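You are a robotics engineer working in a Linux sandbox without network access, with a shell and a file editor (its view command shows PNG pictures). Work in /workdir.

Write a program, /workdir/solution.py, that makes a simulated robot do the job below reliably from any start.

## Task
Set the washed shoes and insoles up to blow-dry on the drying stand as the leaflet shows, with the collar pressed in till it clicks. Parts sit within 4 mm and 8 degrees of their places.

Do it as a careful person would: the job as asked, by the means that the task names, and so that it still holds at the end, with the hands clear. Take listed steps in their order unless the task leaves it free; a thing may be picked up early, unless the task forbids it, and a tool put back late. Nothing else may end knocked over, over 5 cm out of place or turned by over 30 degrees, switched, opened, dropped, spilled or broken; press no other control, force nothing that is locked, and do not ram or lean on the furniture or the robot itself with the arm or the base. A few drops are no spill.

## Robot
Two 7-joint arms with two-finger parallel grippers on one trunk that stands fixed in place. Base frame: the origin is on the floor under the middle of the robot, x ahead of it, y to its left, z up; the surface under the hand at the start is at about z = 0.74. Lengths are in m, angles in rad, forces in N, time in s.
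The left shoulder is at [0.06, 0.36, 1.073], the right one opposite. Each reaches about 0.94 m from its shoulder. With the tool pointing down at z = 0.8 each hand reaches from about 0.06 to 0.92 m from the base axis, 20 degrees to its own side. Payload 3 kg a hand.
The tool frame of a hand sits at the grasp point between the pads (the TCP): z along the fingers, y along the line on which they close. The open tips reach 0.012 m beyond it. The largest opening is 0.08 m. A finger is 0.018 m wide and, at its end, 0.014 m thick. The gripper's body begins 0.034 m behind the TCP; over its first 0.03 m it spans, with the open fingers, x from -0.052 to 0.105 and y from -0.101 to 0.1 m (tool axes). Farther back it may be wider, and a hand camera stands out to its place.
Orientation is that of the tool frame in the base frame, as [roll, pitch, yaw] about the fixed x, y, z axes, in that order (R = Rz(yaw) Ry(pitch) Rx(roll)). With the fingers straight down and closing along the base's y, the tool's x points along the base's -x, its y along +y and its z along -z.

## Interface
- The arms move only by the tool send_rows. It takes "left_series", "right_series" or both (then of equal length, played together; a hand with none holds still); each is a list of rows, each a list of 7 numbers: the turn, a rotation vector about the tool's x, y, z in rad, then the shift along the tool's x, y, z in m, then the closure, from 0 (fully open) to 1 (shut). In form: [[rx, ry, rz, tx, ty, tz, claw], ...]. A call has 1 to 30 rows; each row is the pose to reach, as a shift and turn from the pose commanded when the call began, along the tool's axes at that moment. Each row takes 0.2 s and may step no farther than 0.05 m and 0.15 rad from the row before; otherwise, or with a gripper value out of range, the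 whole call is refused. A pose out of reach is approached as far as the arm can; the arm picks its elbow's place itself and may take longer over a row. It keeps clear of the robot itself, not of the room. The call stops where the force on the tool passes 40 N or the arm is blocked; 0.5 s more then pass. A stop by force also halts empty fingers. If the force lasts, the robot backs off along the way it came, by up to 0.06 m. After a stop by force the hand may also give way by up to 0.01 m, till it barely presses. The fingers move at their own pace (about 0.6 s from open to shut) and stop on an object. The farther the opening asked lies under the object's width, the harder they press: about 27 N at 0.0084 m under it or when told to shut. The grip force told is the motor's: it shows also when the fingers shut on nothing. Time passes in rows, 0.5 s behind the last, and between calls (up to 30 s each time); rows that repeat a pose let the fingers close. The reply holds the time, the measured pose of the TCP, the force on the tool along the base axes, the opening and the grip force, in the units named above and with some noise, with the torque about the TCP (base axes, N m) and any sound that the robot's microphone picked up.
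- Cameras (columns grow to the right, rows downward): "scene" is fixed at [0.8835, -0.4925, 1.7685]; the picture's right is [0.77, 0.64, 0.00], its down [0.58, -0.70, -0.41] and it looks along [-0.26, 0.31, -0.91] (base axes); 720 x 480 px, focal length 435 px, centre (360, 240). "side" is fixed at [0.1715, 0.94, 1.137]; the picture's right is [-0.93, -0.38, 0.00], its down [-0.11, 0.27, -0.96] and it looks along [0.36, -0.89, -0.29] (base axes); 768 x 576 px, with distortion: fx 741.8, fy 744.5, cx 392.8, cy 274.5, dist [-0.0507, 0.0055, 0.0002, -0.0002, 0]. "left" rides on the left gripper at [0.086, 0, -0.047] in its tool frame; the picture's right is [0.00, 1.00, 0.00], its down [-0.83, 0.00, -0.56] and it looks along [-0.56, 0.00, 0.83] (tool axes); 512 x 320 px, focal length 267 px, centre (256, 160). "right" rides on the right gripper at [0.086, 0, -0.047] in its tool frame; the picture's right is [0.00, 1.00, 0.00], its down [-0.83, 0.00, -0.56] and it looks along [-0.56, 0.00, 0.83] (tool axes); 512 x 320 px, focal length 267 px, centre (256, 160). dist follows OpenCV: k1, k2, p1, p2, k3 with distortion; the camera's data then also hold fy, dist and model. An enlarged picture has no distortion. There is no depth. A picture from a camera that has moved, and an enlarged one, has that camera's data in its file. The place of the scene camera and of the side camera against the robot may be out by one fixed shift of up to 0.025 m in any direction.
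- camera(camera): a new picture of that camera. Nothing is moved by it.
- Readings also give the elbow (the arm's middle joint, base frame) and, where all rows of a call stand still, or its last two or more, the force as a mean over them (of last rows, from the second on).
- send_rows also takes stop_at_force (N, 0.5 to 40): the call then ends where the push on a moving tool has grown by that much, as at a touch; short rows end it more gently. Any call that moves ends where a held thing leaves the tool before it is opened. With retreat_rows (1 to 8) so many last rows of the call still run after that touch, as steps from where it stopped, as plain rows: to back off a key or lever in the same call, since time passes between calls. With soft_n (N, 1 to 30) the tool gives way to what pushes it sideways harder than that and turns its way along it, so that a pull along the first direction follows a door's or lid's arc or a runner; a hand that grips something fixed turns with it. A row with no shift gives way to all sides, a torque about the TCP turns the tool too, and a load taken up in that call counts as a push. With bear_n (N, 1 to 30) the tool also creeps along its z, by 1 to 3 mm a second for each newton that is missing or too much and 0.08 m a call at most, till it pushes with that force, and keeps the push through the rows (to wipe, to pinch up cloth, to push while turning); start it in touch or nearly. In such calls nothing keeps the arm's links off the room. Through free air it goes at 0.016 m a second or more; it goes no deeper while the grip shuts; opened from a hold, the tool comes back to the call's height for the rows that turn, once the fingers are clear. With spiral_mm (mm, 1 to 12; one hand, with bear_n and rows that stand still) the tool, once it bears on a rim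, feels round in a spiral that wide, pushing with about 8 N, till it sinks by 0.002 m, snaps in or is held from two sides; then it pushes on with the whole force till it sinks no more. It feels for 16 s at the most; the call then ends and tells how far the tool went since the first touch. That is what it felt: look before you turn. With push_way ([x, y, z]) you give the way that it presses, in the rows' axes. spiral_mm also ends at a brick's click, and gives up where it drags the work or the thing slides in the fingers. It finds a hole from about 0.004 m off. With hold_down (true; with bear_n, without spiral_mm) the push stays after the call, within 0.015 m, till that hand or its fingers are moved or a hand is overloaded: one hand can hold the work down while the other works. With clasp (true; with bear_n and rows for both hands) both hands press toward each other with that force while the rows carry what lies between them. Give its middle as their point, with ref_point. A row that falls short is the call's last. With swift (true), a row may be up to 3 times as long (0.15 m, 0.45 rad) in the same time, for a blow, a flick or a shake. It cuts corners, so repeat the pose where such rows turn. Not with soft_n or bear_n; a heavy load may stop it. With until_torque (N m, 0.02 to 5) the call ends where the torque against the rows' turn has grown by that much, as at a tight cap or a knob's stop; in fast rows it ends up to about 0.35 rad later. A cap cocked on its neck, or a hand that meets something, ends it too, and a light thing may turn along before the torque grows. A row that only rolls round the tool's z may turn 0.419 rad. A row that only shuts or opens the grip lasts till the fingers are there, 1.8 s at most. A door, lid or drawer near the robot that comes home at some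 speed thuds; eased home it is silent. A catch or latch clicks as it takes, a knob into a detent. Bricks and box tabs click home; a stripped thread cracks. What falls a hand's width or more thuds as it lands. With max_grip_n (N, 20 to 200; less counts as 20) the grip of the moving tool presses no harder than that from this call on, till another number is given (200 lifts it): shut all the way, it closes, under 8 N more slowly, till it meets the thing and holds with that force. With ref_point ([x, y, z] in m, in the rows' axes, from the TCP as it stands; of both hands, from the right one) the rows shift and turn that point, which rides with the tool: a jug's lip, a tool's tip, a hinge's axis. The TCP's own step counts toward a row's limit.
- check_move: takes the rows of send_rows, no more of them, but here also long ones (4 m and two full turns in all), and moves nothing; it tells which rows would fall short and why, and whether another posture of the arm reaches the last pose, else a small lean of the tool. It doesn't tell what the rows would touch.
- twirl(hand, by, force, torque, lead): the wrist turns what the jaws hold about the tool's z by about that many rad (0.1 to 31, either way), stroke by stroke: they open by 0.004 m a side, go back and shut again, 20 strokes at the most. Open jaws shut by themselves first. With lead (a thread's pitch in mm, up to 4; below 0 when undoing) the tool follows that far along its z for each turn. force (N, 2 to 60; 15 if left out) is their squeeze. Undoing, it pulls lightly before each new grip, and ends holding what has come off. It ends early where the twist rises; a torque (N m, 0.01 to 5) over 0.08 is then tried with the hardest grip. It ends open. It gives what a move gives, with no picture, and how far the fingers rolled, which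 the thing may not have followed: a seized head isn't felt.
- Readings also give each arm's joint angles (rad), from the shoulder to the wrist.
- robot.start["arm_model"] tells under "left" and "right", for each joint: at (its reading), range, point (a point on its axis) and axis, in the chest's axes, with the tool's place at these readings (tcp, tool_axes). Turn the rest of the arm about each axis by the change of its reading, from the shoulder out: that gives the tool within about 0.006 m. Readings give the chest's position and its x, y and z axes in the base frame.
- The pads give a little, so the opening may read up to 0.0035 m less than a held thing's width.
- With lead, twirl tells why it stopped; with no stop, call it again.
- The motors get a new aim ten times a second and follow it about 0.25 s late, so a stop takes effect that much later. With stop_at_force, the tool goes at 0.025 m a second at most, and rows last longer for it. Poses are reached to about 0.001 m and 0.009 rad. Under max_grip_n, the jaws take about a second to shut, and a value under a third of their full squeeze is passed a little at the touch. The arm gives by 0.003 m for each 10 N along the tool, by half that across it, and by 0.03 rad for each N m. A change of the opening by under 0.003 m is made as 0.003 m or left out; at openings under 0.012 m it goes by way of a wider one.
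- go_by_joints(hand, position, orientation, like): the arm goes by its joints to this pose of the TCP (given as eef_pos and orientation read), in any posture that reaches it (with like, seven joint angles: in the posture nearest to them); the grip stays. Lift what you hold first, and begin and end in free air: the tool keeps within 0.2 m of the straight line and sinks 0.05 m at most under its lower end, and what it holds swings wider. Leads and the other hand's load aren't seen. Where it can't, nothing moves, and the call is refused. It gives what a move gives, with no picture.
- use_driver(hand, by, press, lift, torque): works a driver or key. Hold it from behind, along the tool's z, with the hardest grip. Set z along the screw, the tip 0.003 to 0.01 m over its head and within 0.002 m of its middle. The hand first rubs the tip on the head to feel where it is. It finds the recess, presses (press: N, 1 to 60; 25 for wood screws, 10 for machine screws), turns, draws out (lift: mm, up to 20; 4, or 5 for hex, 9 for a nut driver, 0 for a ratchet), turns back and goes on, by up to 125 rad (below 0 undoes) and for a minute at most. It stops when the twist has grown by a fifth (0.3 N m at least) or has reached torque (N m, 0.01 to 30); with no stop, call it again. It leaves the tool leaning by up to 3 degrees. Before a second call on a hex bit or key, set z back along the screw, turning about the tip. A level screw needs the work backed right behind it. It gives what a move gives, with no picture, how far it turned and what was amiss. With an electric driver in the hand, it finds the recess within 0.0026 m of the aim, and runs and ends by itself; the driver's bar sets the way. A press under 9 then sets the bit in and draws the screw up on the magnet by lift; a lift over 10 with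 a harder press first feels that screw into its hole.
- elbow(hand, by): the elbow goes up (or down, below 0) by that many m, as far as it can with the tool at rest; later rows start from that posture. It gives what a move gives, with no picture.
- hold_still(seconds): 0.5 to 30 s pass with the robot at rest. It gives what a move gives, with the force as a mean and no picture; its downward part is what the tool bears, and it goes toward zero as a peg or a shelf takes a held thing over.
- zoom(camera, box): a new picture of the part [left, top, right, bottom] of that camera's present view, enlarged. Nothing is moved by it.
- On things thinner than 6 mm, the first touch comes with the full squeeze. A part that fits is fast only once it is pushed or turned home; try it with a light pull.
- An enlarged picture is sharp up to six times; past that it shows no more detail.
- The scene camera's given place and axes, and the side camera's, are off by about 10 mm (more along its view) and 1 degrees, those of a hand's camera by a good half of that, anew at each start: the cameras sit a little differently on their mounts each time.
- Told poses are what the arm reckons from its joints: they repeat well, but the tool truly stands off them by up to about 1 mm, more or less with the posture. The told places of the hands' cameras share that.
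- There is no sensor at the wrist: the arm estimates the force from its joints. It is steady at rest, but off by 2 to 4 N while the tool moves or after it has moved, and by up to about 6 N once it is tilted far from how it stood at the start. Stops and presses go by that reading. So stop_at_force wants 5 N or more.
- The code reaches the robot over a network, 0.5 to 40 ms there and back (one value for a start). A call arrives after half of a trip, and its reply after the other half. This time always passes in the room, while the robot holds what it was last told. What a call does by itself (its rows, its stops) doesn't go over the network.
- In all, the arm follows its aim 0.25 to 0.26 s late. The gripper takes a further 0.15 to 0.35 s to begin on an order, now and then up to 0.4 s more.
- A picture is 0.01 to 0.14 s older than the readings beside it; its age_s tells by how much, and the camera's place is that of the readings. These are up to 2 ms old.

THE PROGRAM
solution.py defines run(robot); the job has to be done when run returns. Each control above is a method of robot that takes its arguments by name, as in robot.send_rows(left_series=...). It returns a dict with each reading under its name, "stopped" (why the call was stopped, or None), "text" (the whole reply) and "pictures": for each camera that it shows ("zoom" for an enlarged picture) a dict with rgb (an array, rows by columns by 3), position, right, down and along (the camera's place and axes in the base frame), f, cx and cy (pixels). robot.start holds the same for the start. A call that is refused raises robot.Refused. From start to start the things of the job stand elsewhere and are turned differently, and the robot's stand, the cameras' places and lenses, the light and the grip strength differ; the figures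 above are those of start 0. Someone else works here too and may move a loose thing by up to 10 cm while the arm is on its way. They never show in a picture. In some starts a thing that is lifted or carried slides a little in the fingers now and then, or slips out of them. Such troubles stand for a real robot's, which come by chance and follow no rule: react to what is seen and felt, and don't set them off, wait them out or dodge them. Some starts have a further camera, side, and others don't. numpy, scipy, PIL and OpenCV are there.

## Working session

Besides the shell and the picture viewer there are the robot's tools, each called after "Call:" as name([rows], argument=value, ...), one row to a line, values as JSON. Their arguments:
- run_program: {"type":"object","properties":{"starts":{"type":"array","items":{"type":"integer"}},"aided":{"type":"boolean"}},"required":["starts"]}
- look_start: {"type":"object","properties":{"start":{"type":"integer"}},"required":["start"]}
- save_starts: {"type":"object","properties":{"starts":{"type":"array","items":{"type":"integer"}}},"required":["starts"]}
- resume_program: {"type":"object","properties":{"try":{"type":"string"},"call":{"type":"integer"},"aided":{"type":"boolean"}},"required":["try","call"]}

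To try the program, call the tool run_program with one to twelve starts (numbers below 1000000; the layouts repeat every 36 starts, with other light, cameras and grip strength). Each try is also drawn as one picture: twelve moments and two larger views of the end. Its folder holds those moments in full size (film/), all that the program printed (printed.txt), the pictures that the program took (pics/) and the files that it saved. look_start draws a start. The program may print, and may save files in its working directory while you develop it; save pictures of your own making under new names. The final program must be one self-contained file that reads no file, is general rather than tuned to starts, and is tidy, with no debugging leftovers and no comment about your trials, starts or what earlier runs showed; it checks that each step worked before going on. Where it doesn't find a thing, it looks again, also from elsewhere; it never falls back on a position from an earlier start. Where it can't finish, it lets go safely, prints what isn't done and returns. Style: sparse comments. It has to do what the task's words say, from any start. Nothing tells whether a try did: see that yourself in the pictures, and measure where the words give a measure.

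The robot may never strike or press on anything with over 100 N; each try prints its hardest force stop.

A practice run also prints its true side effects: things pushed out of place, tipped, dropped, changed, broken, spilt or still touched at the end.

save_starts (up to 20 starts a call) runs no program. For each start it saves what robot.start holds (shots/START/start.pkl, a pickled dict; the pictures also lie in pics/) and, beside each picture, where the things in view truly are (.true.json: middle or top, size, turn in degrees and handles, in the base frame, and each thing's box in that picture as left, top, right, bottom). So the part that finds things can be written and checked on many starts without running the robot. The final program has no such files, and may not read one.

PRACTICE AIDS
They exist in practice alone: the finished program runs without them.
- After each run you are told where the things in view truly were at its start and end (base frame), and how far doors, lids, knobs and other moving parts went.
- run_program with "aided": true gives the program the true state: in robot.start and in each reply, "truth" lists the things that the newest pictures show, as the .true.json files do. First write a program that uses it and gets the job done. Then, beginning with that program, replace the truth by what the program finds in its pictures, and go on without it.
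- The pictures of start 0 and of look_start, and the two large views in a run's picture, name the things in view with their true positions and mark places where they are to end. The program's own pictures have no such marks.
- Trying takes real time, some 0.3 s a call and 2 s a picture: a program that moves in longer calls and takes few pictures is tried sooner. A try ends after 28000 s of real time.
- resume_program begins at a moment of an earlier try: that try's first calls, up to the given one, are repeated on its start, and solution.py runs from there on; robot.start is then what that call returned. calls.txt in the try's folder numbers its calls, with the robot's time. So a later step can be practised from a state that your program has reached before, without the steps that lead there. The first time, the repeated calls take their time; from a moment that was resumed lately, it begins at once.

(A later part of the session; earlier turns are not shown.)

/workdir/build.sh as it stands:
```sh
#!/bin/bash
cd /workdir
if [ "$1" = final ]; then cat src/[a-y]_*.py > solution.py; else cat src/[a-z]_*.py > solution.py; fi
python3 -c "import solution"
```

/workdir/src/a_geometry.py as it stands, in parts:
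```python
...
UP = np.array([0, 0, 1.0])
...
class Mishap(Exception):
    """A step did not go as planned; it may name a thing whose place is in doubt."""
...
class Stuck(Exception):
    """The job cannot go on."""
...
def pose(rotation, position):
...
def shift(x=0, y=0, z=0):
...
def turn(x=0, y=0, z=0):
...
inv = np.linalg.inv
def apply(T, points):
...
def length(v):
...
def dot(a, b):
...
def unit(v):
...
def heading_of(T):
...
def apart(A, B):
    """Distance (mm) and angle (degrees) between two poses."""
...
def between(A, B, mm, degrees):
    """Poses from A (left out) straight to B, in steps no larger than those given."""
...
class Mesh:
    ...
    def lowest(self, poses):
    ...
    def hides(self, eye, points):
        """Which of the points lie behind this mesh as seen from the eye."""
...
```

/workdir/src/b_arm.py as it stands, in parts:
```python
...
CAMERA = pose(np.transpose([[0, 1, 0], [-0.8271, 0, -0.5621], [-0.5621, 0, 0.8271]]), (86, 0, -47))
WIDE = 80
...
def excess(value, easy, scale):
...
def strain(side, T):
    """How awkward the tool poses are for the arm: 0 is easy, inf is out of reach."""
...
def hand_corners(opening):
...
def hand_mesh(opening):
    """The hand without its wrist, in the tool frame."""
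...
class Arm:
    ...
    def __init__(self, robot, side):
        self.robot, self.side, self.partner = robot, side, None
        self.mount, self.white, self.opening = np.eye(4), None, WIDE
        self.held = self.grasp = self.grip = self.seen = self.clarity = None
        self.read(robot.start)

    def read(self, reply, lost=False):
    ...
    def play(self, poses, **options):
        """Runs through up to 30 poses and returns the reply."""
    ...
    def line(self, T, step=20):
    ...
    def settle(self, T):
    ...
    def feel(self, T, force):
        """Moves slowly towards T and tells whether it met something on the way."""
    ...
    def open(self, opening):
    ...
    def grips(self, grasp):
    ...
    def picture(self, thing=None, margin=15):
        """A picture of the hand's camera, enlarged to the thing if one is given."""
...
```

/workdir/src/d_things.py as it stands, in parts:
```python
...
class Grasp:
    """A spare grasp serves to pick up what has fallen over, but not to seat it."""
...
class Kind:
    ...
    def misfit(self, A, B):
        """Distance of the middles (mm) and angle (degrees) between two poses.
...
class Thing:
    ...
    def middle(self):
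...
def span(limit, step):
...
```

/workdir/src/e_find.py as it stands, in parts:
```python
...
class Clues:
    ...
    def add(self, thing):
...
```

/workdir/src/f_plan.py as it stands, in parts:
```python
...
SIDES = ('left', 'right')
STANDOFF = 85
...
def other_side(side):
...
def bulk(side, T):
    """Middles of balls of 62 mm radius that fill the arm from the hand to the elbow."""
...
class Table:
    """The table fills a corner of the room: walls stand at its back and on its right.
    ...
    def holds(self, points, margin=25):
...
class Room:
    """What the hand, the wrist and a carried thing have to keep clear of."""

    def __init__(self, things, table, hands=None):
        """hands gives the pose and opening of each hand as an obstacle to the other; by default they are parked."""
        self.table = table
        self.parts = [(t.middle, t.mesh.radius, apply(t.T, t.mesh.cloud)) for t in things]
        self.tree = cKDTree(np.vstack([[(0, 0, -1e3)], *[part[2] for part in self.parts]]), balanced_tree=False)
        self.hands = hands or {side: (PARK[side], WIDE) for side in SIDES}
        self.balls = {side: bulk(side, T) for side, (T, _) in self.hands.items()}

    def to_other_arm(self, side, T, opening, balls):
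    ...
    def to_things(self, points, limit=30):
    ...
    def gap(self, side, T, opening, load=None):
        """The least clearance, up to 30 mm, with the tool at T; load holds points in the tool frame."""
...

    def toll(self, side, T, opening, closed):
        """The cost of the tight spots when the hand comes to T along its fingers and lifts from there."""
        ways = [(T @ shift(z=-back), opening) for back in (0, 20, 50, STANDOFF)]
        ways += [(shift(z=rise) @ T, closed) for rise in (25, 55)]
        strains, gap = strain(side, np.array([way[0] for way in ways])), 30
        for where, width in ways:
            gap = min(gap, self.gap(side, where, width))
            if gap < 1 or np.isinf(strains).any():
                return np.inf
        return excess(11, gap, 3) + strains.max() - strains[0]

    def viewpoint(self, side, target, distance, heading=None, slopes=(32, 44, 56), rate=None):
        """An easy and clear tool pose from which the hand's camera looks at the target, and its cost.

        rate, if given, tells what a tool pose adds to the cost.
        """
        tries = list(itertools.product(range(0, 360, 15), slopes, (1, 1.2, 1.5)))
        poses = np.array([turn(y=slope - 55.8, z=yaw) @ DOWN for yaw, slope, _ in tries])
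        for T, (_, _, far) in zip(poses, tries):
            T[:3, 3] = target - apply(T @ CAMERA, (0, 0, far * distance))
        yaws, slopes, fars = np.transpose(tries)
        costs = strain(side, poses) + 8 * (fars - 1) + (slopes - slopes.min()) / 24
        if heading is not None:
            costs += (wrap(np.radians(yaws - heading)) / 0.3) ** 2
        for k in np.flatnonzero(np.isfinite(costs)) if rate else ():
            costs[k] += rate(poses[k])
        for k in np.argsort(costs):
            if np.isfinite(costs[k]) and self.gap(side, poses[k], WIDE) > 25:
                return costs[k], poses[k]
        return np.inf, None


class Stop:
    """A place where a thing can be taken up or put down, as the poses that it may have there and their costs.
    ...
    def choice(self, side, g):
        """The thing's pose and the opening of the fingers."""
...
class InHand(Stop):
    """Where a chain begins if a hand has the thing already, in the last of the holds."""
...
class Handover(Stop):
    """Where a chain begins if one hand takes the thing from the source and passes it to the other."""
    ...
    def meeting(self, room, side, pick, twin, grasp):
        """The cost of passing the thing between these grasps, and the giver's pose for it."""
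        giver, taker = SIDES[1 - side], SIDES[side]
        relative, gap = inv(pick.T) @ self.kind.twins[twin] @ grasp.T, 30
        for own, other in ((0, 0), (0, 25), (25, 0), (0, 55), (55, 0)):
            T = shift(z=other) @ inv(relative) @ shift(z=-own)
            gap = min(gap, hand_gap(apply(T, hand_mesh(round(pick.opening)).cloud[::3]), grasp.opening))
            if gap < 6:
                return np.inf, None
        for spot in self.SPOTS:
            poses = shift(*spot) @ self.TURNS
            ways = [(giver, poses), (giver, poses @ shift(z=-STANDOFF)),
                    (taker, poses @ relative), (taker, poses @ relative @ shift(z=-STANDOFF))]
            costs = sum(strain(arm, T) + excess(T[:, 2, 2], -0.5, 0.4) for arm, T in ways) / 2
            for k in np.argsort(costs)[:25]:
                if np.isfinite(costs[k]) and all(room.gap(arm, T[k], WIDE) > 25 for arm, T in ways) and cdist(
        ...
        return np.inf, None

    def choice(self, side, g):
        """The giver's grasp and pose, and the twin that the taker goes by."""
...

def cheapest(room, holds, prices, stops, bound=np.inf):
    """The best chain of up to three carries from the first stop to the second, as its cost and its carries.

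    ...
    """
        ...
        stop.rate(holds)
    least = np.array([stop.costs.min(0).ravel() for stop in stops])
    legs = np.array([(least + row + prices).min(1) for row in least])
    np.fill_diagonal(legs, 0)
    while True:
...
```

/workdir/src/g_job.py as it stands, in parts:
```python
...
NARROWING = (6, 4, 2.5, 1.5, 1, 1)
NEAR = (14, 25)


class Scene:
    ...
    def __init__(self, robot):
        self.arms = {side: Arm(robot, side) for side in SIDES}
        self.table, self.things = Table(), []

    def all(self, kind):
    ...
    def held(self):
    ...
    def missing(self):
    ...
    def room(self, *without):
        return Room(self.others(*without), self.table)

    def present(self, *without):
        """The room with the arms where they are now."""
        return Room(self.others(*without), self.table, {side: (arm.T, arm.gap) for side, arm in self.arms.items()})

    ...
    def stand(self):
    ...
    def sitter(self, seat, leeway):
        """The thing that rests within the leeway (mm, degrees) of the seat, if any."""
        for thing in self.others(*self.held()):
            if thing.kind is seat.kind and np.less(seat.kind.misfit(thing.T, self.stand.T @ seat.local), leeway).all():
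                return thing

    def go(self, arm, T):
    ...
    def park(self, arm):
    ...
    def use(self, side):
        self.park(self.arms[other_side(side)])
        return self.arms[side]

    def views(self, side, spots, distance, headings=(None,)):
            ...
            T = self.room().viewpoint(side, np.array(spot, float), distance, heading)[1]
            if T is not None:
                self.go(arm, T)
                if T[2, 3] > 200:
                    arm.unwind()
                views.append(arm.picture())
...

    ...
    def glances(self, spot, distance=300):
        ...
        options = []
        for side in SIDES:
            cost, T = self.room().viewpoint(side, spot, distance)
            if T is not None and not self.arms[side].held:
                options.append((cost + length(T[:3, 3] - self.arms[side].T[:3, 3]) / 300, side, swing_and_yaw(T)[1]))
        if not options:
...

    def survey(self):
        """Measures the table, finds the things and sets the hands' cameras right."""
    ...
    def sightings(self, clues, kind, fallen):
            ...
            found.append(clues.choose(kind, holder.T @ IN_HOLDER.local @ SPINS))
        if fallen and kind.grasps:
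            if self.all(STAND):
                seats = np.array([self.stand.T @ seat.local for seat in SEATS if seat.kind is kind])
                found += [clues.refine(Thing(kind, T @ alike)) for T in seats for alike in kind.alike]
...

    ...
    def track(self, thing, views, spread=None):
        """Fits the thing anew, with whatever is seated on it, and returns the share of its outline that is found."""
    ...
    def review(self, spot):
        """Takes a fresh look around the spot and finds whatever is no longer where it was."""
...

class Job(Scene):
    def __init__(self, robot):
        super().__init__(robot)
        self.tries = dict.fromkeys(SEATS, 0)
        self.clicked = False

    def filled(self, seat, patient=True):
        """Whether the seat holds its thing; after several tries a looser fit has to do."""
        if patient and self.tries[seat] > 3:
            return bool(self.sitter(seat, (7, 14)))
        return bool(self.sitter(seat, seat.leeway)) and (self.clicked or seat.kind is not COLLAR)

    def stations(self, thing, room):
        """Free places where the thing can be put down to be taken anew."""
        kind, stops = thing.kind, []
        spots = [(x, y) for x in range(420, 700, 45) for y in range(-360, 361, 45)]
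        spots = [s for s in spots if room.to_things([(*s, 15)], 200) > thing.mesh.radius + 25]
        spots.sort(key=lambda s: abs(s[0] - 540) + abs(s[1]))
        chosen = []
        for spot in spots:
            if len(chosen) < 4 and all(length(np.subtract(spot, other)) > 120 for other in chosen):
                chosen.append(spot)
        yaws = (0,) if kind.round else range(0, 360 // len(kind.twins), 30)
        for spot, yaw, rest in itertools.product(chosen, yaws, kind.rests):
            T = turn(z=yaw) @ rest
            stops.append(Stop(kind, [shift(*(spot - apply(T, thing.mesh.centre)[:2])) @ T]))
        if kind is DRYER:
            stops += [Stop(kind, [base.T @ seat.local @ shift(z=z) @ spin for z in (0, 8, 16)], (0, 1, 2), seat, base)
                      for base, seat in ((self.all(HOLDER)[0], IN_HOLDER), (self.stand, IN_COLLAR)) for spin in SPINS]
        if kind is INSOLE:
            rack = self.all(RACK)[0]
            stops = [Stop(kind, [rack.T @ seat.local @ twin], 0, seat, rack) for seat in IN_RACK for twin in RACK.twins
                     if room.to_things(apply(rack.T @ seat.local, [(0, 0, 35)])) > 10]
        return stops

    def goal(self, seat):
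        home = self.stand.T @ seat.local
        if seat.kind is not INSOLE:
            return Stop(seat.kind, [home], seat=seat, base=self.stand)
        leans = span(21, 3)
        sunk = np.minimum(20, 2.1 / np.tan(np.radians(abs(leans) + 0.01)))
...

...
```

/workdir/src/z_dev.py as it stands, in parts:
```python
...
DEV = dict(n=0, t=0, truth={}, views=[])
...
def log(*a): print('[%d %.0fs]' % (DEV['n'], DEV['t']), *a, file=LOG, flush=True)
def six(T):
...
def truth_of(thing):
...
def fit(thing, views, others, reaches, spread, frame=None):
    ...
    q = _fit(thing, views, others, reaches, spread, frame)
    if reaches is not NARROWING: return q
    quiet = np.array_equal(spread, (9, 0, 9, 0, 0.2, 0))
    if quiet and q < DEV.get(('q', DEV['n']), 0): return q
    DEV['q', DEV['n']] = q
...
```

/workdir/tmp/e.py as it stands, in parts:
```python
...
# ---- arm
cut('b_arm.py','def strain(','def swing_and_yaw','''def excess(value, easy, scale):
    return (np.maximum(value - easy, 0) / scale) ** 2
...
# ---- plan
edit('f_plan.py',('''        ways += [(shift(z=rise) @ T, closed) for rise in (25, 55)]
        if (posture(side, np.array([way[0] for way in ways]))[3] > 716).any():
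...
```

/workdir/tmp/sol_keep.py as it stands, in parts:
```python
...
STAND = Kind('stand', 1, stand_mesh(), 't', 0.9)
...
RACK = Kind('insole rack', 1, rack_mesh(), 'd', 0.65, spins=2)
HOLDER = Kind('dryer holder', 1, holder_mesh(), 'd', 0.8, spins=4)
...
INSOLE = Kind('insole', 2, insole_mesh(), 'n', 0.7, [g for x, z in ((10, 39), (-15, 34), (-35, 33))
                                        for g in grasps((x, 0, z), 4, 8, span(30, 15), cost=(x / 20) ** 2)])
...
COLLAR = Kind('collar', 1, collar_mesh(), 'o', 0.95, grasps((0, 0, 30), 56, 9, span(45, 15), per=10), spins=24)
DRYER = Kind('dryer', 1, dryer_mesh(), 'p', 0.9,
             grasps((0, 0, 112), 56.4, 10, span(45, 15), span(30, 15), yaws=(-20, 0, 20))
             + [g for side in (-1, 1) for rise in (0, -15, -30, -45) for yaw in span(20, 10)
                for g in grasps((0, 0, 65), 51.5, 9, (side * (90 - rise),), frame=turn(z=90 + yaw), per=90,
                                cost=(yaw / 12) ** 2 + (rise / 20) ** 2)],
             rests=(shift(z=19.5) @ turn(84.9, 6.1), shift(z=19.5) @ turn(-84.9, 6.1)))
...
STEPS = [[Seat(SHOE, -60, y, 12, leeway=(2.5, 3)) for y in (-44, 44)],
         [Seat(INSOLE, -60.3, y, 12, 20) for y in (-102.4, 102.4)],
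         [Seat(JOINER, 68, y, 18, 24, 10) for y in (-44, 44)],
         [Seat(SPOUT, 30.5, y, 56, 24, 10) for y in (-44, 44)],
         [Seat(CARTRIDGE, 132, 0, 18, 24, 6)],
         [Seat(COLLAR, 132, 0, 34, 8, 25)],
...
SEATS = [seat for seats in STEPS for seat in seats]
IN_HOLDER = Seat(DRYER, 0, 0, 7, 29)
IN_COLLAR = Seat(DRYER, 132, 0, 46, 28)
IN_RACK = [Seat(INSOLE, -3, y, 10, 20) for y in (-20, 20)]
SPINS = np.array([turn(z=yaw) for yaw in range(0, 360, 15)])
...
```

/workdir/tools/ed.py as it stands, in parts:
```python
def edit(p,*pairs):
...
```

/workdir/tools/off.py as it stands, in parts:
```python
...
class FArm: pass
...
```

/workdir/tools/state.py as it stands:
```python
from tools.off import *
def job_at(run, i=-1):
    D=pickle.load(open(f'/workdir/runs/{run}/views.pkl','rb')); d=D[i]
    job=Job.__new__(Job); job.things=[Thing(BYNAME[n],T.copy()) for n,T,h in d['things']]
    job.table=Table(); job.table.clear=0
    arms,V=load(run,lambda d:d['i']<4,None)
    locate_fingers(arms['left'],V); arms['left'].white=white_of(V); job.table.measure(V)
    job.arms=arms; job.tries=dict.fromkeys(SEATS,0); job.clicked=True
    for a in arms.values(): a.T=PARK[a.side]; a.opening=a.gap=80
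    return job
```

```bash
cd /workdir; cat > tmp/e1.py <<'EOF'
from tools.ed import *
edit('f_plan.py',
('''    def __init__(self, things, table, hands=None):
        """hands gives the pose and opening of each hand as an obstacle to the other; by default they are parked."""
        self.table = table
''','''    def __init__(self, things, table, setbacks, hands=None):
        """setbacks lists the tool poses that have led to trouble, each with its hand.

        hands gives the pose and opening of each hand as an obstacle to the other; by default they are parked.
        """
        self.table, self.setbacks = table, setbacks
'''),
('''    def toll(self, side, T, opening, closed):''','''    def doubt(self, side, T):
        """The cost of the tool poses' likeness to those that have led to trouble."""
        return sum(7 * np.exp(-(length((T - bad)[..., :3, 3]) / 60) ** 2 - ((T - bad)[..., :3, :3] ** 2).sum((-2, -1)) / 0.3)
                   for hand, bad in self.setbacks if hand == side)

    def toll(self, side, T, opening, closed):'''),
('''        return excess(11, gap, 3) + strains.max() - strains[0]''','''        return excess(11, gap, 3) + strains.max() - strains[0] + self.doubt(side, T)'''),
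('''        costs = strain(side, poses) + 8 * (fars - 1)''','''        costs = strain(side, poses) + self.doubt(side, poses) + 8 * (fars - 1)'''),
('''            costs = sum(strain(arm, T) + excess(T[:, 2, 2], -0.5, 0.4) for arm, T in ways) / 2''',
'''            costs = sum(strain(arm, T) + excess(T[:, 2, 2], -0.5, 0.4) + room.doubt(arm, T) for arm, T in ways) / 2'''),
('''def cheapest(room, holds, prices, stops, bound=np.inf):''','''def cheapest(room, holds, stops, bound):'''),
('''    least = np.array([stop.costs.min(0).ravel() for stop in stops])
''','''    prices = np.tile([12 + g.cost for g in holds], 2)
    least = np.array([stop.costs.min(0).ravel() for stop in stops])
'''),
)
edit('g_job.py',
('''        self.table, self.things = Table(), []
''','''        self.table, self.things, self.setbacks, self.aim = Table(), [], [], None
        for side, arm in self.arms.items():
            arm.partner = self.arms[other_side(side)]
'''),
('Room(self.others(*without), self.table)','Room(self.others(*without), self.table, self.setbacks)'),
('''        return Room(self.others(*without), self.table, {side: (arm.T, arm.gap) for side, arm in self.arms.items()})''',
'''        hands = {side: (arm.T, arm.gap) for side, arm in self.arms.items()}
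        return Room(self.others(*without), self.table, self.setbacks, hands)'''),
('''        for thing in self.others(*self.held()):
            if thing.kind is seat.kind and np.less(seat.kind.misfit(thing.T, self.stand.T @ seat.local), leeway).all():
''','''        home = self.stand.T @ seat.local @ seat.sag
        for thing in self.others(*self.held()):
            if thing.kind is seat.kind and np.less(seat.kind.misfit(thing.T, home), leeway).all():
'''),
('''        self.park(self.arms[other_side(side)])''','''        self.park(self.arms[side].partner)'''),
('''            if T is not None:
                self.go(arm, T)
''','''            if T is not None:
                self.aim = side, T
                self.go(arm, T)
'''),
('fallen and kind.grasps','fallen and kind.candidates'),
('self.stand.T @ seat.local for seat in SEATS if','self.stand.T @ seat.local @ seat.sag for seat in SEATS if'),
('NEAR = (14, 25)\n','NEAR = (14, 25)\nROUGHLY = (7, 14)\n'),
)
cut('g_job.py','class Job(Scene):',None,'''class Job(Scene):
    def __init__(self, robot):
        super().__init__(robot)
        self.tries, self.done, self.clicked = dict.fromkeys(SEATS, 0), set(), False

    def filled(self, seat):
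        """Whether the seat holds its thing. What was found right once is allowed a wider error of measurement."""
        if seat.kind is COLLAR:
            return self.clicked and bool(self.sitter(seat, ROUGHLY))
        if self.sitter(seat, seat.leeway * (1.3 if seat in self.done else 1)):
            self.done.add(seat)
            return True
        self.done.discard(seat)
        return False

    def next_seats(self):
        """The open seats of the first step that isn't finished; after several tries a rough fit has to do."""
        steps = ([seat for seat in seats if not (self.filled(seat) or self.tries[seat] > 3 and self.sitter(seat, ROUGHLY))]
                 for seats in STEPS)
        return next(filter(None, steps), [])

    def free_spots(self, thing, room):
        """Up to four places in the middle of the table that have room for the thing."""
        spots, chosen = itertools.product(range(420, 700, 45), range(-360, 361, 45)), []
        for spot in sorted(spots, key=lambda s: abs(s[0] - 540) + abs(s[1])):
            if len(chosen) < 4 and all(length(np.subtract(spot, other)) > 120 for other in chosen):
                if room.to_things([(*spot, 15)], 200) > thing.mesh.radius + 25:
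                    chosen.append(spot)
        return chosen

    def stations(self, thing, room):
        """Places where the thing can be put down to be taken anew."""
        kind, stops = thing.kind, []
        if kind is INSOLE:
            rack = self.all(RACK)[0]
            return [Stop(kind, [rack.T @ seat.local @ twin], 0, seat, rack) for seat in IN_RACK for twin in RACK.twins
                    if room.to_things(apply(rack.T @ seat.local, [(0, 0, 35)])) > 10]
        yaws = (0,) if kind.round else range(0, 360 // len(kind.twins), 30)
        for spot, yaw, rest in itertools.product(self.free_spots(thing, room), yaws, kind.rests):
            T = turn(z=yaw) @ rest
            stops.append(Stop(kind, [shift(*(spot - apply(T, thing.mesh.centre)[:2])) @ T]))
        if kind is DRYER:
            stops += [Stop(kind, [base.T @ seat.local @ shift(z=z) @ spin for z in (0, 8, 16)], (0, 1, 2), seat, base)
                      for base, seat in ((self.all(HOLDER)[0], IN_HOLDER), (self.stand, IN_COLLAR)) for spin in SPINS]
        return stops

    def goal(self, seat):
        home = self.stand.T @ seat.local
        if seat.kind is not INSOLE:
            return Stop(seat.kind, [home], seat=seat, base=self.stand)
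        leans = span(21, 3)
        sunk = np.minimum(20, 2.1 / np.tan(np.radians(abs(leans) + 0.01)))
        return Stop(INSOLE, [home @ shift(z=20 - d / 2) @ turn(x=a) @ shift(z=-d / 2) for a, d in zip(leans, sunk)],
                    (leans / 5) ** 2, seat, self.stand)

    def plan(self, thing, seat):
        """The cost and the carries: direct if that is easy, else by way of a station or of the other hand."""
        kind, room, own = thing.kind, self.room(thing), []
        source, goal = Stop(kind, [thing.T]), self.goal(seat)
        if thing.on_edge:
            leans = span(15, 3)
            source = Stop(kind, [thing.level @ shift(z=10) @ turn(x=a) @ shift(z=-10) for a in leans], (leans / 3) ** 2)
        for arm in self.arms.values():
            if arm.held:
                source, own = InHand(arm), [Grasp(arm.grip, arm.grasp.width, 8, 0, arm.grasp.spare)]
        best = cheapest(room, kind.holds() + own, [source, goal], np.inf)
        for enough, spare, start in ((28, False, source), (50, True, source), (50, True, Handover(kind, source))):
            if best[0] > enough:
                stops = [start, goal, *self.stations(thing, room)]
                best = min(best, cheapest(room, kind.holds(spare) + own, stops, best[0]), key=first)
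        return best

    def watch(self, arm, thing):
        """Fits the thing to a close picture, and raises Mishap if it isn't there."""
        view, fits = arm.picture(thing), []
        spread, least = ((0, 3, 0, 0.1, 0, 0.03), 0.3) if thing.on_edge else (None, 0.5)
        for T in [thing.T @ alike for alike in thing.kind.alike]:
            thing.T = T
            fits.append((self.track(thing, [view], spread), thing.T))
        found, thing.T = max(fits, key=first)
        if found < least:
            raise Mishap(f'the {thing.kind.name} is not where it was', thing)

    def take(self, arm, thing, where, grasp, opening):
        """Grips the thing as if it lay at where; False if it has moved so far that a new plan is needed."""
        def frame():
            return thing.level if thing.on_edge else thing.T

        seen_as, T = inv(frame()) @ where, where @ grasp.T
        self.aim, arm.opening = (arm.side, T), opening
        self.go(arm, T @ shift(z=-STANDOFF))
        for look in range(6):
            self.watch(arm, thing)
            before, T = T, frame() @ seen_as @ grasp.T
            if np.greater(apart(T, where @ grasp.T), (8, 8)).any():
                return False
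            arm.line(T @ shift(z=-45 if look else -55))
            if look and np.less(apart(T, before), (2.5, 3)).all():
                break
        self.grip(arm, thing, T, grasp)
        if thing.T[2, 2] > 0.999 and thing.kind is not INSOLE and np.less(apart(arm.grip, grasp.T), (4, 4)).all():
            arm.grip = grasp.T
        return True

    def grip(self, arm, thing, T, grasp):
        """Goes in along the fingers to T, shuts them and checks the hold."""
        opening = arm.opening
        arm.settle(T @ shift(z=-45))
        stopped = arm.feel(T, 9)
        if apply(T, hand_corners(opening))[:, 2].min() < 2.5:
            stopped = stopped or arm.feel(shift(z=-4) @ T, 6)
            arm.settle(shift(z=0.7) @ arm.T if stopped else T)
        if apart(arm.T, T)[0] > 3.5:
            raise Mishap(f'the hand met something on its way to the {thing.kind.name}', thing)
        grip = inv(T @ inv(grasp.T)) @ arm.T
        arm.open(0)
        arm.held, arm.grasp, arm.grip, arm.seen = thing, grasp, grip, None
        if not arm.grips(grasp) or abs(arm.gap - grasp.width) > 6 or self.check_grip(arm) < 0.3:
            arm.held = None
            arm.open(opening)
            raise Mishap(f'the {thing.kind.name} is not well between the fingers', thing)

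    def check_grip(self, arm):
        """Measures how the held thing sits in the fingers and returns the share of its outline that is found.

        After the first time only a clear slide counts.
        """
        thing, view, others = arm.held, arm.picture(arm.held), self.others(arm.held)
        edge_on = thing.kind is INSOLE and arm.grasp.width < 6
        spread = (0, 1, 0, 0, 0, 0) if edge_on else (2, 1, 2, 0.01, 0.06, 0.01)

        def attempt(start, spread):
            thing.T = start
            return fit(thing, [view], others, NARROWING, spread, arm.T), inv(thing.T) @ arm.T

        if arm.seen is None or edge_on:
            found, arm.grip = attempt(arm.T @ inv(arm.grip), spread)
            arm.seen = arm.grip
        else:
            found = attempt(arm.T @ inv(arm.seen), np.zeros(6))[0]
            better, seen = max((attempt(shift(z=-drop) @ arm.T @ turn(y=tilt) @ inv(arm.seen), spread)
                                for drop in (0, 6, 12, 18) for tilt in (0, -10, 10, -20, 20)), key=first)
            log('regrip', round(found, 2), round(better, 2), six(inv(seen) @ arm.seen))
            if better > found + 0.08 and np.greater(apart(inv(seen), inv(arm.seen)), (2, 3)).any():
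                found, arm.grip, arm.seen = better, arm.grip @ inv(arm.seen) @ seen, seen
                log('ADOPT')
        thing.T = arm.T @ inv(arm.grip)
        return found

    def call_helper(self, arm):
        """Brings the other hand to where it sees the face of the held insole; False if that fails."""
        helper, thing, room = arm.partner, arm.held, self.present()
        rim = apply(inv(arm.grip), thing.mesh.hull)

        def rate(T):
            eye = apply(inv(arm.T) @ T, CAMERA[:3, 3])
            hidden = hand_mesh(round(arm.gap)).hides(eye, rim).mean()
            crowded = max(110 - room.to_other_arm(helper.side, T, WIDE, bulk(helper.side, T)), 0)
            return 40 * hidden + 30 * (1 - abs(unit(eye)[1])) ** 2 + (crowded / 25) ** 2

        T = room.viewpoint(helper.side, thing.middle - 15 * UP, 340, slopes=(20, 32, 44), rate=rate)[1]
        if T is None:
            return False
        helper.opening = WIDE
        try:
            self.go(helper, T)
        except Slip:
            raise
        except Mishap:
            self.setbacks.append((helper.side, T))
        return apart(helper.T, T)[0] < 80

    def look_across(self, arm):
        """Measures with the other hand how an insole sits in the fingers; its own hand sees it only edge on."""
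        thing, view, fits = arm.held, arm.partner.picture(arm.held, 30), []
        start, frame = thing.T, pose(thing.T[:3, :3], arm.T[:3, 3])
        for z, tilt, x in itertools.product((0, -9, -18, 9), (0, -9, 9, -18, 18), (0, -9, 9)):
            thing.T = frame @ shift(x, 0, z) @ turn(y=tilt) @ inv(frame) @ start
            fits.append((fit(thing, [view], self.others(thing), NARROWING, (9, 0, 9, 0, 0.2, 0), frame), thing.T))
            if fits[-1][0] > 0.85:
                break
        found, T = max(fits, key=first)
        thing.T = T if found > 0.65 else start
        arm.grip = inv(thing.T) @ arm.T
        log('across', len(fits), round(found, 2), six(inv(frame) @ thing.T @ inv(start) @ frame), truth_of(thing))

    def hand_over(self, giver, where, twin, grasp):
        """Brings the held thing to where the other hand can take it with that grasp, and passes it on."""
        thing, taker = giver.held, giver.partner
        self.aim = giver.side, where
        self.lift(giver)
        self.go(giver, where)
        self.check_grip(giver)
        self.aim, taker.opening = (taker.side, thing.T @ twin @ grasp.T), grasp.opening
        self.go(taker, thing.T @ twin @ grasp.T @ shift(z=-STANDOFF))
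        self.check_grip(giver)
        self.grip(taker, thing, thing.T @ twin @ grasp.T, grasp)
        giver.held = None
        giver.open(giver.grasp.opening)
        giver.line(giver.T @ shift(z=-STANDOFF), 12)
        self.park(giver)

    def check_base(self, arm, base):
        if base and self.track(base, [arm.picture()], (2, 2, 0, 0, 0, 0.006)) < 0.45:
            raise Mishap(f'the {base.kind.name} is not where it was', base)

    def lift(self, arm):
        if arm.held.mesh.lowest(arm.held.T) < 70:
            arm.line(shift(z=35) @ arm.T, 8)

    def put(self, arm, stop, where, opening):
        """Carries the held thing to where, seats it and lets go."""
        thing, seat, base = arm.held, stop.seat, stop.base
        local = inv(base.T) @ where if base else None
        short = max(local[2, 3] - seat.local[2, 3], 0) if seat else 0
        depth = seat.depth - short if seat else 0
        way = where[:3, 2] if depth else UP

        def above(height):
            return shift(*(height * way)) @ (base.T @ local if base else where) @ arm.grip

        def left():
            return dot(arm.T[:3, 3] - above(0)[:3, 3], way)

        def measure():
            self.check_grip(arm)
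            if watched:
                self.look_across(arm)

        def bear(force, **options):
            reply = arm.play([arm.T] * 8, bear_n=force, push_way=(-way @ arm.T[:3, :3]).tolist(), **options)
            self.clicked |= thing.kind is COLLAR and 'snap' in reply['text']

        self.aim = arm.side, above(0)
        in_place = np.less(apart(thing.T, where), NEAR).all() and left() < 4
        if in_place:
            arm.settle(shift(z=2) @ arm.T)
        else:
            self.lift(arm)
            self.go(arm, above(depth + 35))
        watched = thing.kind is INSOLE and self.call_helper(arm)
        for height in (2,) if in_place else (depth + 12, depth + (12 if thing.kind is INSOLE else 5)):
            self.check_base(arm, base)
            measure()
            arm.settle(above(height))
        arm.feel(above(0 if short > 1 else -3), 7)
        log('touch: left', round(left(), 1))
        if left() > 3:
            measure()
        if depth and left() > 5:
            bear(9, soft_n=5)
            log('bear: left', round(left(), 1), 'off', six(inv(above(left())) @ arm.T))
        if depth and left() > 5 and thing.kind is not INSOLE:
            bear(9, spiral_mm=3)
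            log('spiral: left', round(left(), 1), 'off', six(inv(above(left())) @ arm.T))
        if left() > (6 if depth else 9):
            arm.line(above(depth + 20), 8)
            raise Mishap(f'the {thing.kind.name} does not go down into its place')
        if seat and seat.push > 7:
            bear(seat.push)
        if seat and thing.kind is COLLAR and not self.clicked:
            bear(30)
        log('put: left', round(left(), 1))
        arm.held, thing.T = None, base.T @ seat.local @ turn(z=heading_of(local)) @ seat.sag if base else where
        arm.open(min(opening, arm.gap + 12))
        arm.line(arm.T @ shift(z=-STANDOFF), 12)
        self.check_base(arm, base)
        self.watch(arm, thing)
        if base: log('placed', six(inv(base.T @ seat.local @ seat.sag) @ thing.T), np.round(thing.kind.misfit(thing.T, base.T @ seat.local @ seat.sag), 1), truth_of(thing))

    def bring(self, seats):
        """Takes one step towards filling one of the seats."""
        kind = seats[0].kind
        settled = [self.sitter(seat, ROUGHLY) for seat in SEATS if seat.kind is kind and seat not in seats]
        things = self.held() or [thing for thing in self.all(kind) if thing not in settled]
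        seat = max(seats, key=lambda seat: (self.stand.T @ seat.local)[0, 3])
        for thing in list(things):
            spot = apply(inv(self.stand.T), thing.middle)
            if (abs(spot[:2]) < (170, 115)).all():
                things, seat = [thing], min(seats, key=lambda seat: length(seat.local[:3, 3] - spot))
        cost, carries, thing = min([(*self.plan(thing, seat), thing) for thing in things], key=first)
        log('plan', kind.name, round(cost, 1), len(carries), carries and type(carries[0][0]).__name__)
        if cost > 50 and self.sitter(seat, ROUGHLY):
            self.tries[seat] += 4
            return
        if not carries:
            raise Mishap(f'there is no way to bring the {kind.name} to its place', thing)
        source, stop, side, g = carries[0]
        passing, taking = isinstance(source, Handover), (source, side, g)
        if passing:
            pick, meeting, twin = source.choice(side, g)
            taking = source.source, 1 - side, pick
        arm = self.use(SIDES[taking[1]])
        if not arm.held:
            where, opening = taking[0].choice(*taking[1:])
            if not self.take(arm, thing, where, stop.holds[taking[2]], opening):
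                return
        if passing:
            self.hand_over(arm, meeting, twin, stop.holds[g])
        else:
            self.tries[seat] += stop.seat is seat
            self.put(arm, stop, *stop.choice(side, g))

    def back_off(self):
        """Draws the empty hands gently out of whatever they are in."""
        for arm in self.arms.values():
            if not arm.held and self.present().gap(arm.side, arm.T, WIDE) < 12:
                back = arm.T @ shift(z=-50)
                arm.play(between(arm.T, back if back[2, 3] > arm.T[2, 3] else shift(z=20) @ back, 12, 6),
                         stop_at_force=15)

    def recover(self, mishap):
        """Backs away and takes stock."""
        thing = mishap.thing
        if self.aim and not isinstance(mishap, Slip):
            self.setbacks.append(self.aim)
        spot = (thing.middle if thing else self.aim[1][:3, 3]) * (1, 1, 0)
        self.back_off()
        if thing in self.others(*self.held()):
            self.things.remove(thing)
        if self.missing() or not self.held():
            self.review(spot)

    def work(self):
        self.survey()
        trouble, checked, failures = None, False, 0
        for _ in range(90):
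            try:
                if trouble or self.missing():
                    mishap, trouble = trouble or Mishap('something is missing'), None
                    self.recover(mishap)
                elif self.next_seats():
                    checked = False
                    self.bring(self.next_seats())
                    failures = 0
                elif not checked:
                    self.review(self.stand.middle)
                    checked = True
                else:
                    return
            except Mishap as mishap:
                log('MISHAP', mishap)
                trouble, failures = mishap, failures + 1
                if failures > 10:
                    raise Stuck(str(mishap)) from mishap

    def set_down(self, arm):
        """Lowers the held thing as it is, on a free spot if there is one, and lets go."""
        thing = arm.held
        for spot in self.free_spots(thing, self.room(thing))[:1]:
            with contextlib.suppress(Mishap):
                self.lift(arm)
                self.go(arm, shift(*(spot - thing.middle[:2]), 60 - thing.mesh.lowest(thing.T)) @ arm.T)
        for _ in range(4):
            if not arm.held or arm.feel(shift(z=-100) @ arm.T, 7):
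                break
        arm.held = None
        arm.open(arm.gap + 14)
        self.back_off()

    def finish(self):
        """Gets the hands empty and clear, and tells what isn't done."""
        for arm in sorted(self.arms.values(), key=lambda arm: arm.T[2, 3]):
            with contextlib.suppress(Mishap, arm.robot.Refused):
                if arm.held:
                    self.set_down(arm)
                self.park(arm)
        undone = [seat.kind.name for seat in SEATS if not (self.all(STAND) and self.filled(seat))]
        print('Not in place: ' + ', '.join(undone) if undone else 'All parts are in place.')
        for seat in SEATS:
            t = self.sitter(seat, (30, 40)); log('END', seat.kind.name, t and np.round(seat.kind.misfit(t.T, self.stand.T @ seat.local @ seat.sag), 1))


def run(robot):
    job = Job(robot)
    try:
        job.work()
    except (Mishap, Stuck, robot.Refused) as reason:
        print(f'Cannot go on: {reason}')
    job.finish()
''')
edit('b_arm.py',('self.held = self.grasp = self.grip = self.seen = self.clarity = None','self.held = self.grasp = self.grip = self.seen = None'))
edit('z_dev.py',
("    if reaches is not NARROWING: return q\n    quiet = np.array_equal(spread, (9, 0, 9, 0, 0.2, 0))\n","    if reaches is not NARROWING: return q\n    quiet = frame is not None and (thing.kind is INSOLE and spread[0] == 9 or any(a.held is thing and a.seen is not None for a in DEV['job'].arms.values()))\n"),
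)
EOF
./py tmp/e1.py; ./build.sh
python3 - <<'EOF'
import re
s=open('/workdir/tools/off.py').read()
s=s.replace("    V=[]\n","    for side in SIDES:\n        p=arms[side].partner=FArm(); p.T=shift(z=-5000); p.gap=80\n    V=[]\n")
open('/workdir/tools/off.py','w').write(s)
s=open('/workdir/tools/state.py').read()
s=s.replace("job.clicked=True","job.clicked=True; job.done=set(); job.setbacks=[]")
open('/workdir/tools/state.py','w').write(s)
EOF
ls runs; cat tmp/dp.py
```

```text
001_start0
003_start0
004_start0
005_start1
006_start1
007_start1
008_start3
009_start3
010_start3
011_start8
012_start8
013_start1
014_start8
015_start0
015_start1
015_start2
015_start4
015_start6
015_start7
016_start6
017_start1
018_start1
019_start0
019_start1
019_start2
019_start4
020_start0
020_start1
020_start2
020_start4
021_start0
021_start1
021_start2
021_start4
022_start0
from tools.state import *
print(len(DRYER.grasps))
for run in sys.argv[1:]:
    job=job_at(run); d=job.all(DRYER)[0]; t=time.time()
    cost,car,holds=job.plan(d,SEATS[-1]); print(run,six(d.T),round(cost,1),'%.1fs'%(time.time()-t))
    for a,b,s,g in car: print('   ',SIDES[s],six(holds[g].T@DOWN),'->',six(b.choice(s,g)[0]),b.base and b.base.kind.name)
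```

```bash
cd /workdir; cat > tmp/e2.py <<'EOF'
from tools.ed import *
edit('g_job.py',
('''        self.grip(arm, thing, T, grasp)
        if thing.T[2, 2] > 0.999 and thing.kind is not INSOLE and np.less(apart(arm.grip, grasp.T), (4, 4)).all():
            arm.grip = grasp.T
        return True
''','''        self.grip(arm, thing, T, grasp)
        return True
'''),
('''        opening = arm.opening
        arm.settle(T @ shift(z=-45))''','''        opening, upright = arm.opening, thing.T[2, 2] > 0.9999 and thing.kind is not INSOLE
        arm.settle(T @ shift(z=-45))'''),
('''        grip = inv(T @ inv(grasp.T)) @ arm.T
''','''        grip = grasp.T @ shift(z=(inv(T) @ arm.T)[2, 3])
'''),
('''is not well between the fingers', thing)
''','''is not well between the fingers', thing)
        if upright and np.less(apart(arm.grip, grip), (4, 4)).all():
            arm.grip = grip
'''),
)
EOF
./py tmp/e2.py; ./build.sh
cat > tmp/fall.py <<'EOF'
from tools.state import *
rng=np.random.default_rng(int(sys.argv[1]))
def stable(kind):
    """random orientation toppled to a stable hull face (quasi-static)"""
    H=ConvexHull(kind.mesh.hull); com=kind.mesh.spots.mean(0)
    d=unit(rng.normal(size=3))
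    for it in range(3000):
        P=kind.mesh.hull-com; h=P@d; w=np.exp((h-h.max())/0.02); g=(w@P)/w.sum(); g=g-d*(g@d)
        d=unit(d-g*0.0005*(1 if it<2000 else 0.05))
    R=Rotation.align_vectors([[0,0,-1]],[d])[0].as_matrix()
    T=turn(z=rng.uniform(0,360))@pose(R,0); T[2,3]=-kind.mesh.lowest(T); return T
for run in sys.argv[3:]:
    job=job_at(run,16); base=[(t,t.T.copy()) for t in job.things]
    for seats in STEPS:
        kind=seats[0].kind
        if sys.argv[2] in ('all',kind.name):
          for rep in range(2):
            th=job.all(kind)[0]; home=th.T.copy(); room=job.room(th)
            for _ in range(200):
                T=stable(kind); a=rng.random(); p=a*th.middle+(1-a)*job.stand.middle+rng.normal(size=3)*40
                T[:2,3]+=p[:2]-apply(T,kind.mesh.centre)[:2]
                if room.to_things(apply(T,kind.mesh.cloud))>3: break
            th.T=T; t=time.time()
            cost,car=job.plan(th,seats[0])
            print(run[-7:],kind.name,six(T),'cost %.0f'%cost,len(car),car and type(car[0][0]).__name__,'%.1fs'%(time.time()-t),flush=True)
            th.T=home
        for s,t in zip(seats,job.all(kind)): t.T=job.stand.T@s.local@s.sag
EOF
timeout 550 ./py tmp/fall.py 0 all 021_start0 021_start2 2>&1 | tail -40
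```

```text
_start0 shoe [ 530.5  234.7   57.7 -180.   -21.8 -174.1] cost 39 1 Handover 1.8s
_start0 shoe [ 561.6  211.8   57.7 -180.   -21.8  178.2] cost 39 1 Handover 1.8s
_start0 insole [635.1 196.6   2.   90.   -0.  -96.5] cost 57 1 Handover 3.9s
_start0 insole [648.9 261.6   2.1 -90.    0.1  86.9] cost 56 1 Handover 3.4s
_start0 joiner [ 536.6 -197.2   14.4   90.    67.6  164.7] cost 44 1 Handover 1.9s
_start0 joiner [ 521.3 -170.    14.4  -90.   -37.4  107.3] cost inf 0 [] 0.6s
_start0 spout [ 514.4 -229.8   12.7  -90.2   -2.2  -43.4] cost 44 1 Handover 2.0s
_start0 spout [ 471.1 -279.9   12.7   90.2   -2.2  -49.4] cost 45 1 Handover 1.2s
_start0 cartridge [ 460.7 -228.1   19.  -139.5    0.  -177.3] cost 54 1 Handover 4.1s
_start0 cartridge [ 473.  -378.7    0.    -0.     0.    65.9] cost 24 1 Stop 0.5s
_start0 collar [ 676.3 -393.3   27.9   89.9   82.5  105.9] cost 67 1 Handover 12.3s
_start0 collar [ 552.8 -225.5    0.     0.    -0.   130.4] cost 12 1 Stop 0.8s
_start0 dryer [ 829.3 -473.8   20.6  -85.5    6.3   38.3] cost 40 1 Handover 23.7s
_start0 dryer [ 657.8 -214.1   20.6  -85.5    6.3  135. ] cost 46 1 Handover 23.3s
_start2 shoe [523.3 257.5  33.5  99.    2.6 -12. ] cost 38 1 Handover 0.3s
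_start2 shoe [ 531.2  243.5   33.5   99.     2.6 -115.1] cost 38 1 Handover 0.3s
_start2 insole [696.7 211.6   2.   90.   -0.  117.3] cost 58 1 Handover 2.4s
_start2 insole [690.7 277.9   2.   90.   -0.  107.4] cost 58 1 Handover 2.3s
_start2 joiner [ 472.4  -10.3   14.4  -90.   -67.4 -134.5] cost 45 1 Handover 2.1s
_start2 joiner [532.4  -5.1  14.4  90.    7.6  98.4] cost 45 1 Handover 2.5s
_start2 spout [ 742.1 -330.9   12.7   90.2   -2.2  -66.9] cost 58 1 Handover 1.2s
_start2 spout [ 706.6 -326.8    0.    -0.    -0.    68.9] cost 16 1 Stop 0.0s
_start2 cartridge [ 659.1 -374.2    0.    -0.     0.   -33.3] cost 24 1 Stop 0.5s
_start2 cartridge [ 618.3 -369.    19.   139.5    0.   -41. ] cost 66 2 Handover 5.1s
_start2 collar [ 555.2 -182.6   27.9   90.    67.5  -35.9] cost 36 1 Stop 2.9s
_start2 collar [ 565.9 -155.9   27.9  -90.    22.5  109.5] cost 41 2 Stop 9.2s
_start2 dryer [ 803.8 -360.    20.6  -85.5    6.3 -120.6] cost 28 2 Stop 0.5s
_start2 dryer [ 882.4 -363.2   20.6  -85.5    6.3   98.8] cost inf 0 [] 6.4s
```

Call:
run_program(starts=[0,2,3,4], aided=true)

```text
start 0: the program ran to its end; ended at 646 s after 421 calls; force stops 0; side effects: none; picture: runs/023_start0/film.png
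truly, at the start (base frame, m): drying stand middle [0.454, 0.006, 0.761], turned 167.0 degrees; washed green shoe middle [0.485, 0.389, 0.774], turned 102.0 degrees; washed insole middle [0.673, 0.359, 0.782], turned -83.0 degrees; pipe joiner middle [0.561, -0.199, 0.771], turned 19.0 degrees; air spout middle [0.573, -0.433, 0.768], turned -80.0 degrees; washed green shoe middle [0.514, 0.221, 0.774], turned 5.0 degrees; washed insole middle [0.712, 0.363, 0.782], turned -83.0 degrees; pipe joiner middle [0.362, -0.224, 0.771], turned -17.0 degrees; air spout middle [0.717, -0.106, 0.768], turned -76.0 degrees; scent cartridge middle [0.513, -0.264, 0.751], turned -13.0 degrees; travel hair dryer middle [0.813, -0.38, 0.761], turned 40.0 degrees; dryer collar middle [0.733, -0.447, 0.76], turned 90.0 degrees; wooden dryer holder middle [0.738, -0.24, 0.758], turned -90.0 degrees; wooden insole holder middle [0.694, 0.361, 0.76], turned -83.0 degrees; leaflet middle [0.894, 0.036, 0.873], turned -88.0 degrees
truly, at the end (base frame, m): drying stand middle [0.454, 0.006, 0.761], turned 167.0 degrees; washed green shoe middle [0.521, 0.036, 0.786], turned 168.0 degrees; washed insole middle [0.492, -0.109, 0.784], turned 167.0 degrees; pipe joiner middle [0.399, 0.065, 0.789], turned 66.0 degrees; air spout middle [0.418, -0.028, 0.822], turned 170.0 degrees; washed green shoe middle [0.504, -0.049, 0.786], turned 167.0 degrees; washed insole middle [0.537, 0.094, 0.784], turned 167.0 degrees; pipe joiner middle [0.379, -0.021, 0.789], turned 18.0 degrees; air spout middle [0.437, 0.056, 0.822], turned 168.0 degrees; scent cartridge middle [0.327, 0.036, 0.769], turned 167.0 degrees; travel hair dryer middle [0.283, 0.046, 0.855], turned 167.0 degrees; dryer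 collar middle [0.326, 0.036, 0.794], turned 125.0 degrees
All parts are in place.
sho 1.2/1/0 sho 2.3/0/0 ins 2.2/0/5 ins 2.8/0/5 joi 1.6/0/3 joi 1.3/0/2 spo 3.8/1/4 spo 4.8/3/4 car 1.7/0/0 col 0.7/0/0 dry 1.4/0/2
real 373 robot 646 calls 420

start 2: the program ran to its end; ended at 653 s after 364 calls; force stops 0; side effects: none; picture: runs/023_start2/film.png
truly, at the start (base frame, m): drying stand middle [0.727, -0.035, 0.761], turned -91.0 degrees; washed green shoe middle [0.507, 0.276, 0.774], turned -135.0 degrees; washed insole middle [0.816, 0.253, 0.782], turned -89.0 degrees; pipe joiner middle [0.454, -0.32, 0.771], turned -40.0 degrees; air spout middle [0.638, -0.35, 0.768], turned 144.0 degrees; washed green shoe middle [0.697, 0.286, 0.774], turned -69.0 degrees; washed insole middle [0.856, 0.254, 0.782], turned -89.0 degrees; pipe joiner middle [0.542, 0.037, 0.771], turned 123.0 degrees; air spout middle [0.887, -0.466, 0.768], turned 172.0 degrees; scent cartridge middle [0.638, -0.456, 0.751], turned -72.0 degrees; travel hair dryer middle [0.847, -0.333, 0.817], turned -82.0 degrees; dryer collar middle [0.516, -0.164, 0.76], turned -56.0 degrees; wooden insole holder middle [0.838, 0.253, 0.76], turned -89.0 degrees
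truly, at the end (base frame, m): drying stand middle [0.727, -0.035, 0.761], turned -91.0 degrees; washed green shoe middle [0.684, 0.024, 0.786], turned -90.0 degrees; washed insole middle [0.828, 0.026, 0.784], turned -91.0 degrees; pipe joiner middle [0.683, -0.102, 0.789], turned -11.0 degrees; air spout middle [0.771, -0.063, 0.822], turned -91.0 degrees; washed green shoe middle [0.772, 0.024, 0.786], turned -91.0 degrees; washed insole middle [0.624, 0.027, 0.784], turned -91.0 degrees; pipe joiner middle [0.771, -0.103, 0.789], turned 101.0 degrees; air spout middle [0.887, -0.466, 0.768], turned 172.0 degrees; scent cartridge middle [0.638, -0.456, 0.751], turned -72.0 degrees; travel hair dryer middle [0.847, -0.333, 0.817], turned -82.0 degrees; dryer collar middle [0.516, -0.164, 0.76], turned -56.0 degrees
Cannot go on: there is no way to bring the spout to its place
Not in place: spout, cartridge, collar, dryer
sho 1.4/1/0 sho 0.5/0/0 ins 1.8/0/4 ins 3.5/0/5 joi 1.2/0/0 joi 1.4/0/3 spo 88.6/0/4 spo 4.1/0/4 car 302.3/19/0 col 211.5/0/0 dry 178.6/9/2
real 377 robot 653 calls 363

start 3: the program ran to its end; ended at 570 s after 421 calls; force stops 0; side effects: none; picture: runs/023_start3/film.png
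truly, at the start (base frame, m): drying stand middle [0.628, 0.055, 0.761], turned -89.0 degrees; washed green shoe middle [0.455, 0.346, 0.774], turned -42.0 degrees; washed insole middle [0.716, 0.365, 0.782], turned -90.0 degrees; pipe joiner middle [0.576, -0.216, 0.771], turned -150.0 degrees; air spout middle [0.386, -0.192, 0.768], turned 3.0 degrees; washed green shoe middle [0.625, 0.352, 0.774], turned -85.0 degrees; washed insole middle [0.756, 0.365, 0.782], turned -90.0 degrees; pipe joiner middle [0.499, -0.254, 0.771], turned 63.0 degrees; air spout middle [0.663, -0.268, 0.768], turned 93.0 degrees; scent cartridge middle [0.364, -0.265, 0.751], turned -36.0 degrees; travel hair dryer middle [0.762, -0.275, 0.817], turned -117.0 degrees; dryer collar middle [0.427, 0.084, 0.76], turned 47.0 degrees; wooden insole holder middle [0.738, 0.365, 0.76], turned -90.0 degrees; leaflet middle [0.93, 0.08, 0.873], turned -90.0 degrees; wooden dryer holder middle [0.782, -0.235, 0.758], turned -117.0 degrees
truly, at the end (base frame, m): drying stand middle [0.628, 0.055, 0.761], turned -89.0 degrees; washed green shoe middle [0.671, 0.114, 0.786], turned -89.0 degrees; washed insole middle [0.523, 0.113, 0.784], turned -89.0 degrees; pipe joiner middle [0.586, -0.014, 0.789], turned -137.0 degrees; air spout middle [0.674, 0.028, 0.822], turned -90.0 degrees; washed green shoe middle [0.583, 0.115, 0.786], turned -89.0 degrees; washed insole middle [0.731, 0.118, 0.784], turned -89.0 degrees; pipe joiner middle [0.674, -0.011, 0.789], turned 80.0 degrees; air spout middle [0.585, 0.025, 0.822], turned -90.0 degrees; scent cartridge middle [0.631, -0.077, 0.769], turned -89.0 degrees; travel hair dryer middle [0.632, -0.122, 0.855], turned -89.0 degrees; dryer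 collar middle [0.631, -0.077, 0.794], turned -7.0 degrees
All parts are in place.
sho 1.3/0/0 sho 1.4/0/0 ins 1.9/0/5 ins 2.0/0/5 joi 0.8/0/2 joi 1.5/0/3 spo 2.8/-1/4 spo 4.0/-1/4 car 0.7/0/0 col 0.7/0/0 dry 2.8/0/2
real 323 robot 570 calls 420

start 4: the program ran to its end; ended at 864 s after 504 calls; force stops 0; side effects: none; picture: runs/023_start4/film.png
truly, at the start (base frame, m): drying stand middle [0.749, -0.039, 0.761], turned -81.0 degrees; washed green shoe middle [0.601, 0.28, 0.774], turned 116.0 degrees; washed insole middle [0.822, 0.296, 0.782], turned -91.0 degrees; pipe joiner middle [0.551, -0.071, 0.771], turned -138.0 degrees; air spout middle [0.654, -0.336, 0.768], turned -71.0 degrees; washed green shoe middle [0.75, 0.288, 0.774], turned -84.0 degrees; washed insole middle [0.862, 0.295, 0.782], turned -91.0 degrees; pipe joiner middle [0.55, -0.388, 0.771], turned 38.0 degrees; air spout middle [0.736, -0.327, 0.768], turned -112.0 degrees; scent cartridge middle [0.436, -0.193, 0.751], turned 66.0 degrees; travel hair dryer middle [0.903, -0.373, 0.761], turned 73.0 degrees; dryer collar middle [0.755, -0.499, 0.76], turned -135.0 degrees
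truly, at the end (base frame, m): drying stand middle [0.749, -0.039, 0.761], turned -81.0 degrees; washed green shoe middle [0.697, 0.013, 0.786], turned -81.0 degrees; washed insole middle [0.839, 0.036, 0.784], turned -81.0 degrees; pipe joiner middle [0.717, -0.113, 0.789], turned -153.0 degrees; air spout middle [0.797, -0.06, 0.822], turned -80.0 degrees; washed green shoe middle [0.784, 0.025, 0.786], turned -82.0 degrees; washed insole middle [0.638, 0.002, 0.784], turned -81.0 degrees; pipe joiner middle [0.804, -0.099, 0.789], turned 65.0 degrees; air spout middle [0.712, -0.074, 0.822], turned -82.0 degrees; scent cartridge middle [0.77, -0.171, 0.769], turned 98.0 degrees; travel hair dryer middle [0.49, -0.607, 0.761], turned 165.0 degrees; dryer collar middle [0.77, -0.17, 0.794], turned -85.0 degrees
solution.py:1797: UserWarning: Gimbal lock detected. Setting third angle to zero since it is not possible to uniquely determine all angles.
  if not self.take(arm, thing, where, stop.holds[taking[2]], opening):
Cannot go on: the cartridge cannot be found
Not in place: cartridge, dryer
sho 0.9/0/0 sho 2.0/-1/0 ins 2.8/0/5 ins 2.0/0/5 joi 0.8/0/2 joi 0.9/0/3 spo 3.6/-1/4 spo 3.4/1/4 car 1.7/-1/0 col 0.7/0/0 dry 497.4/-114/85
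real 467 robot 864 calls 503
```

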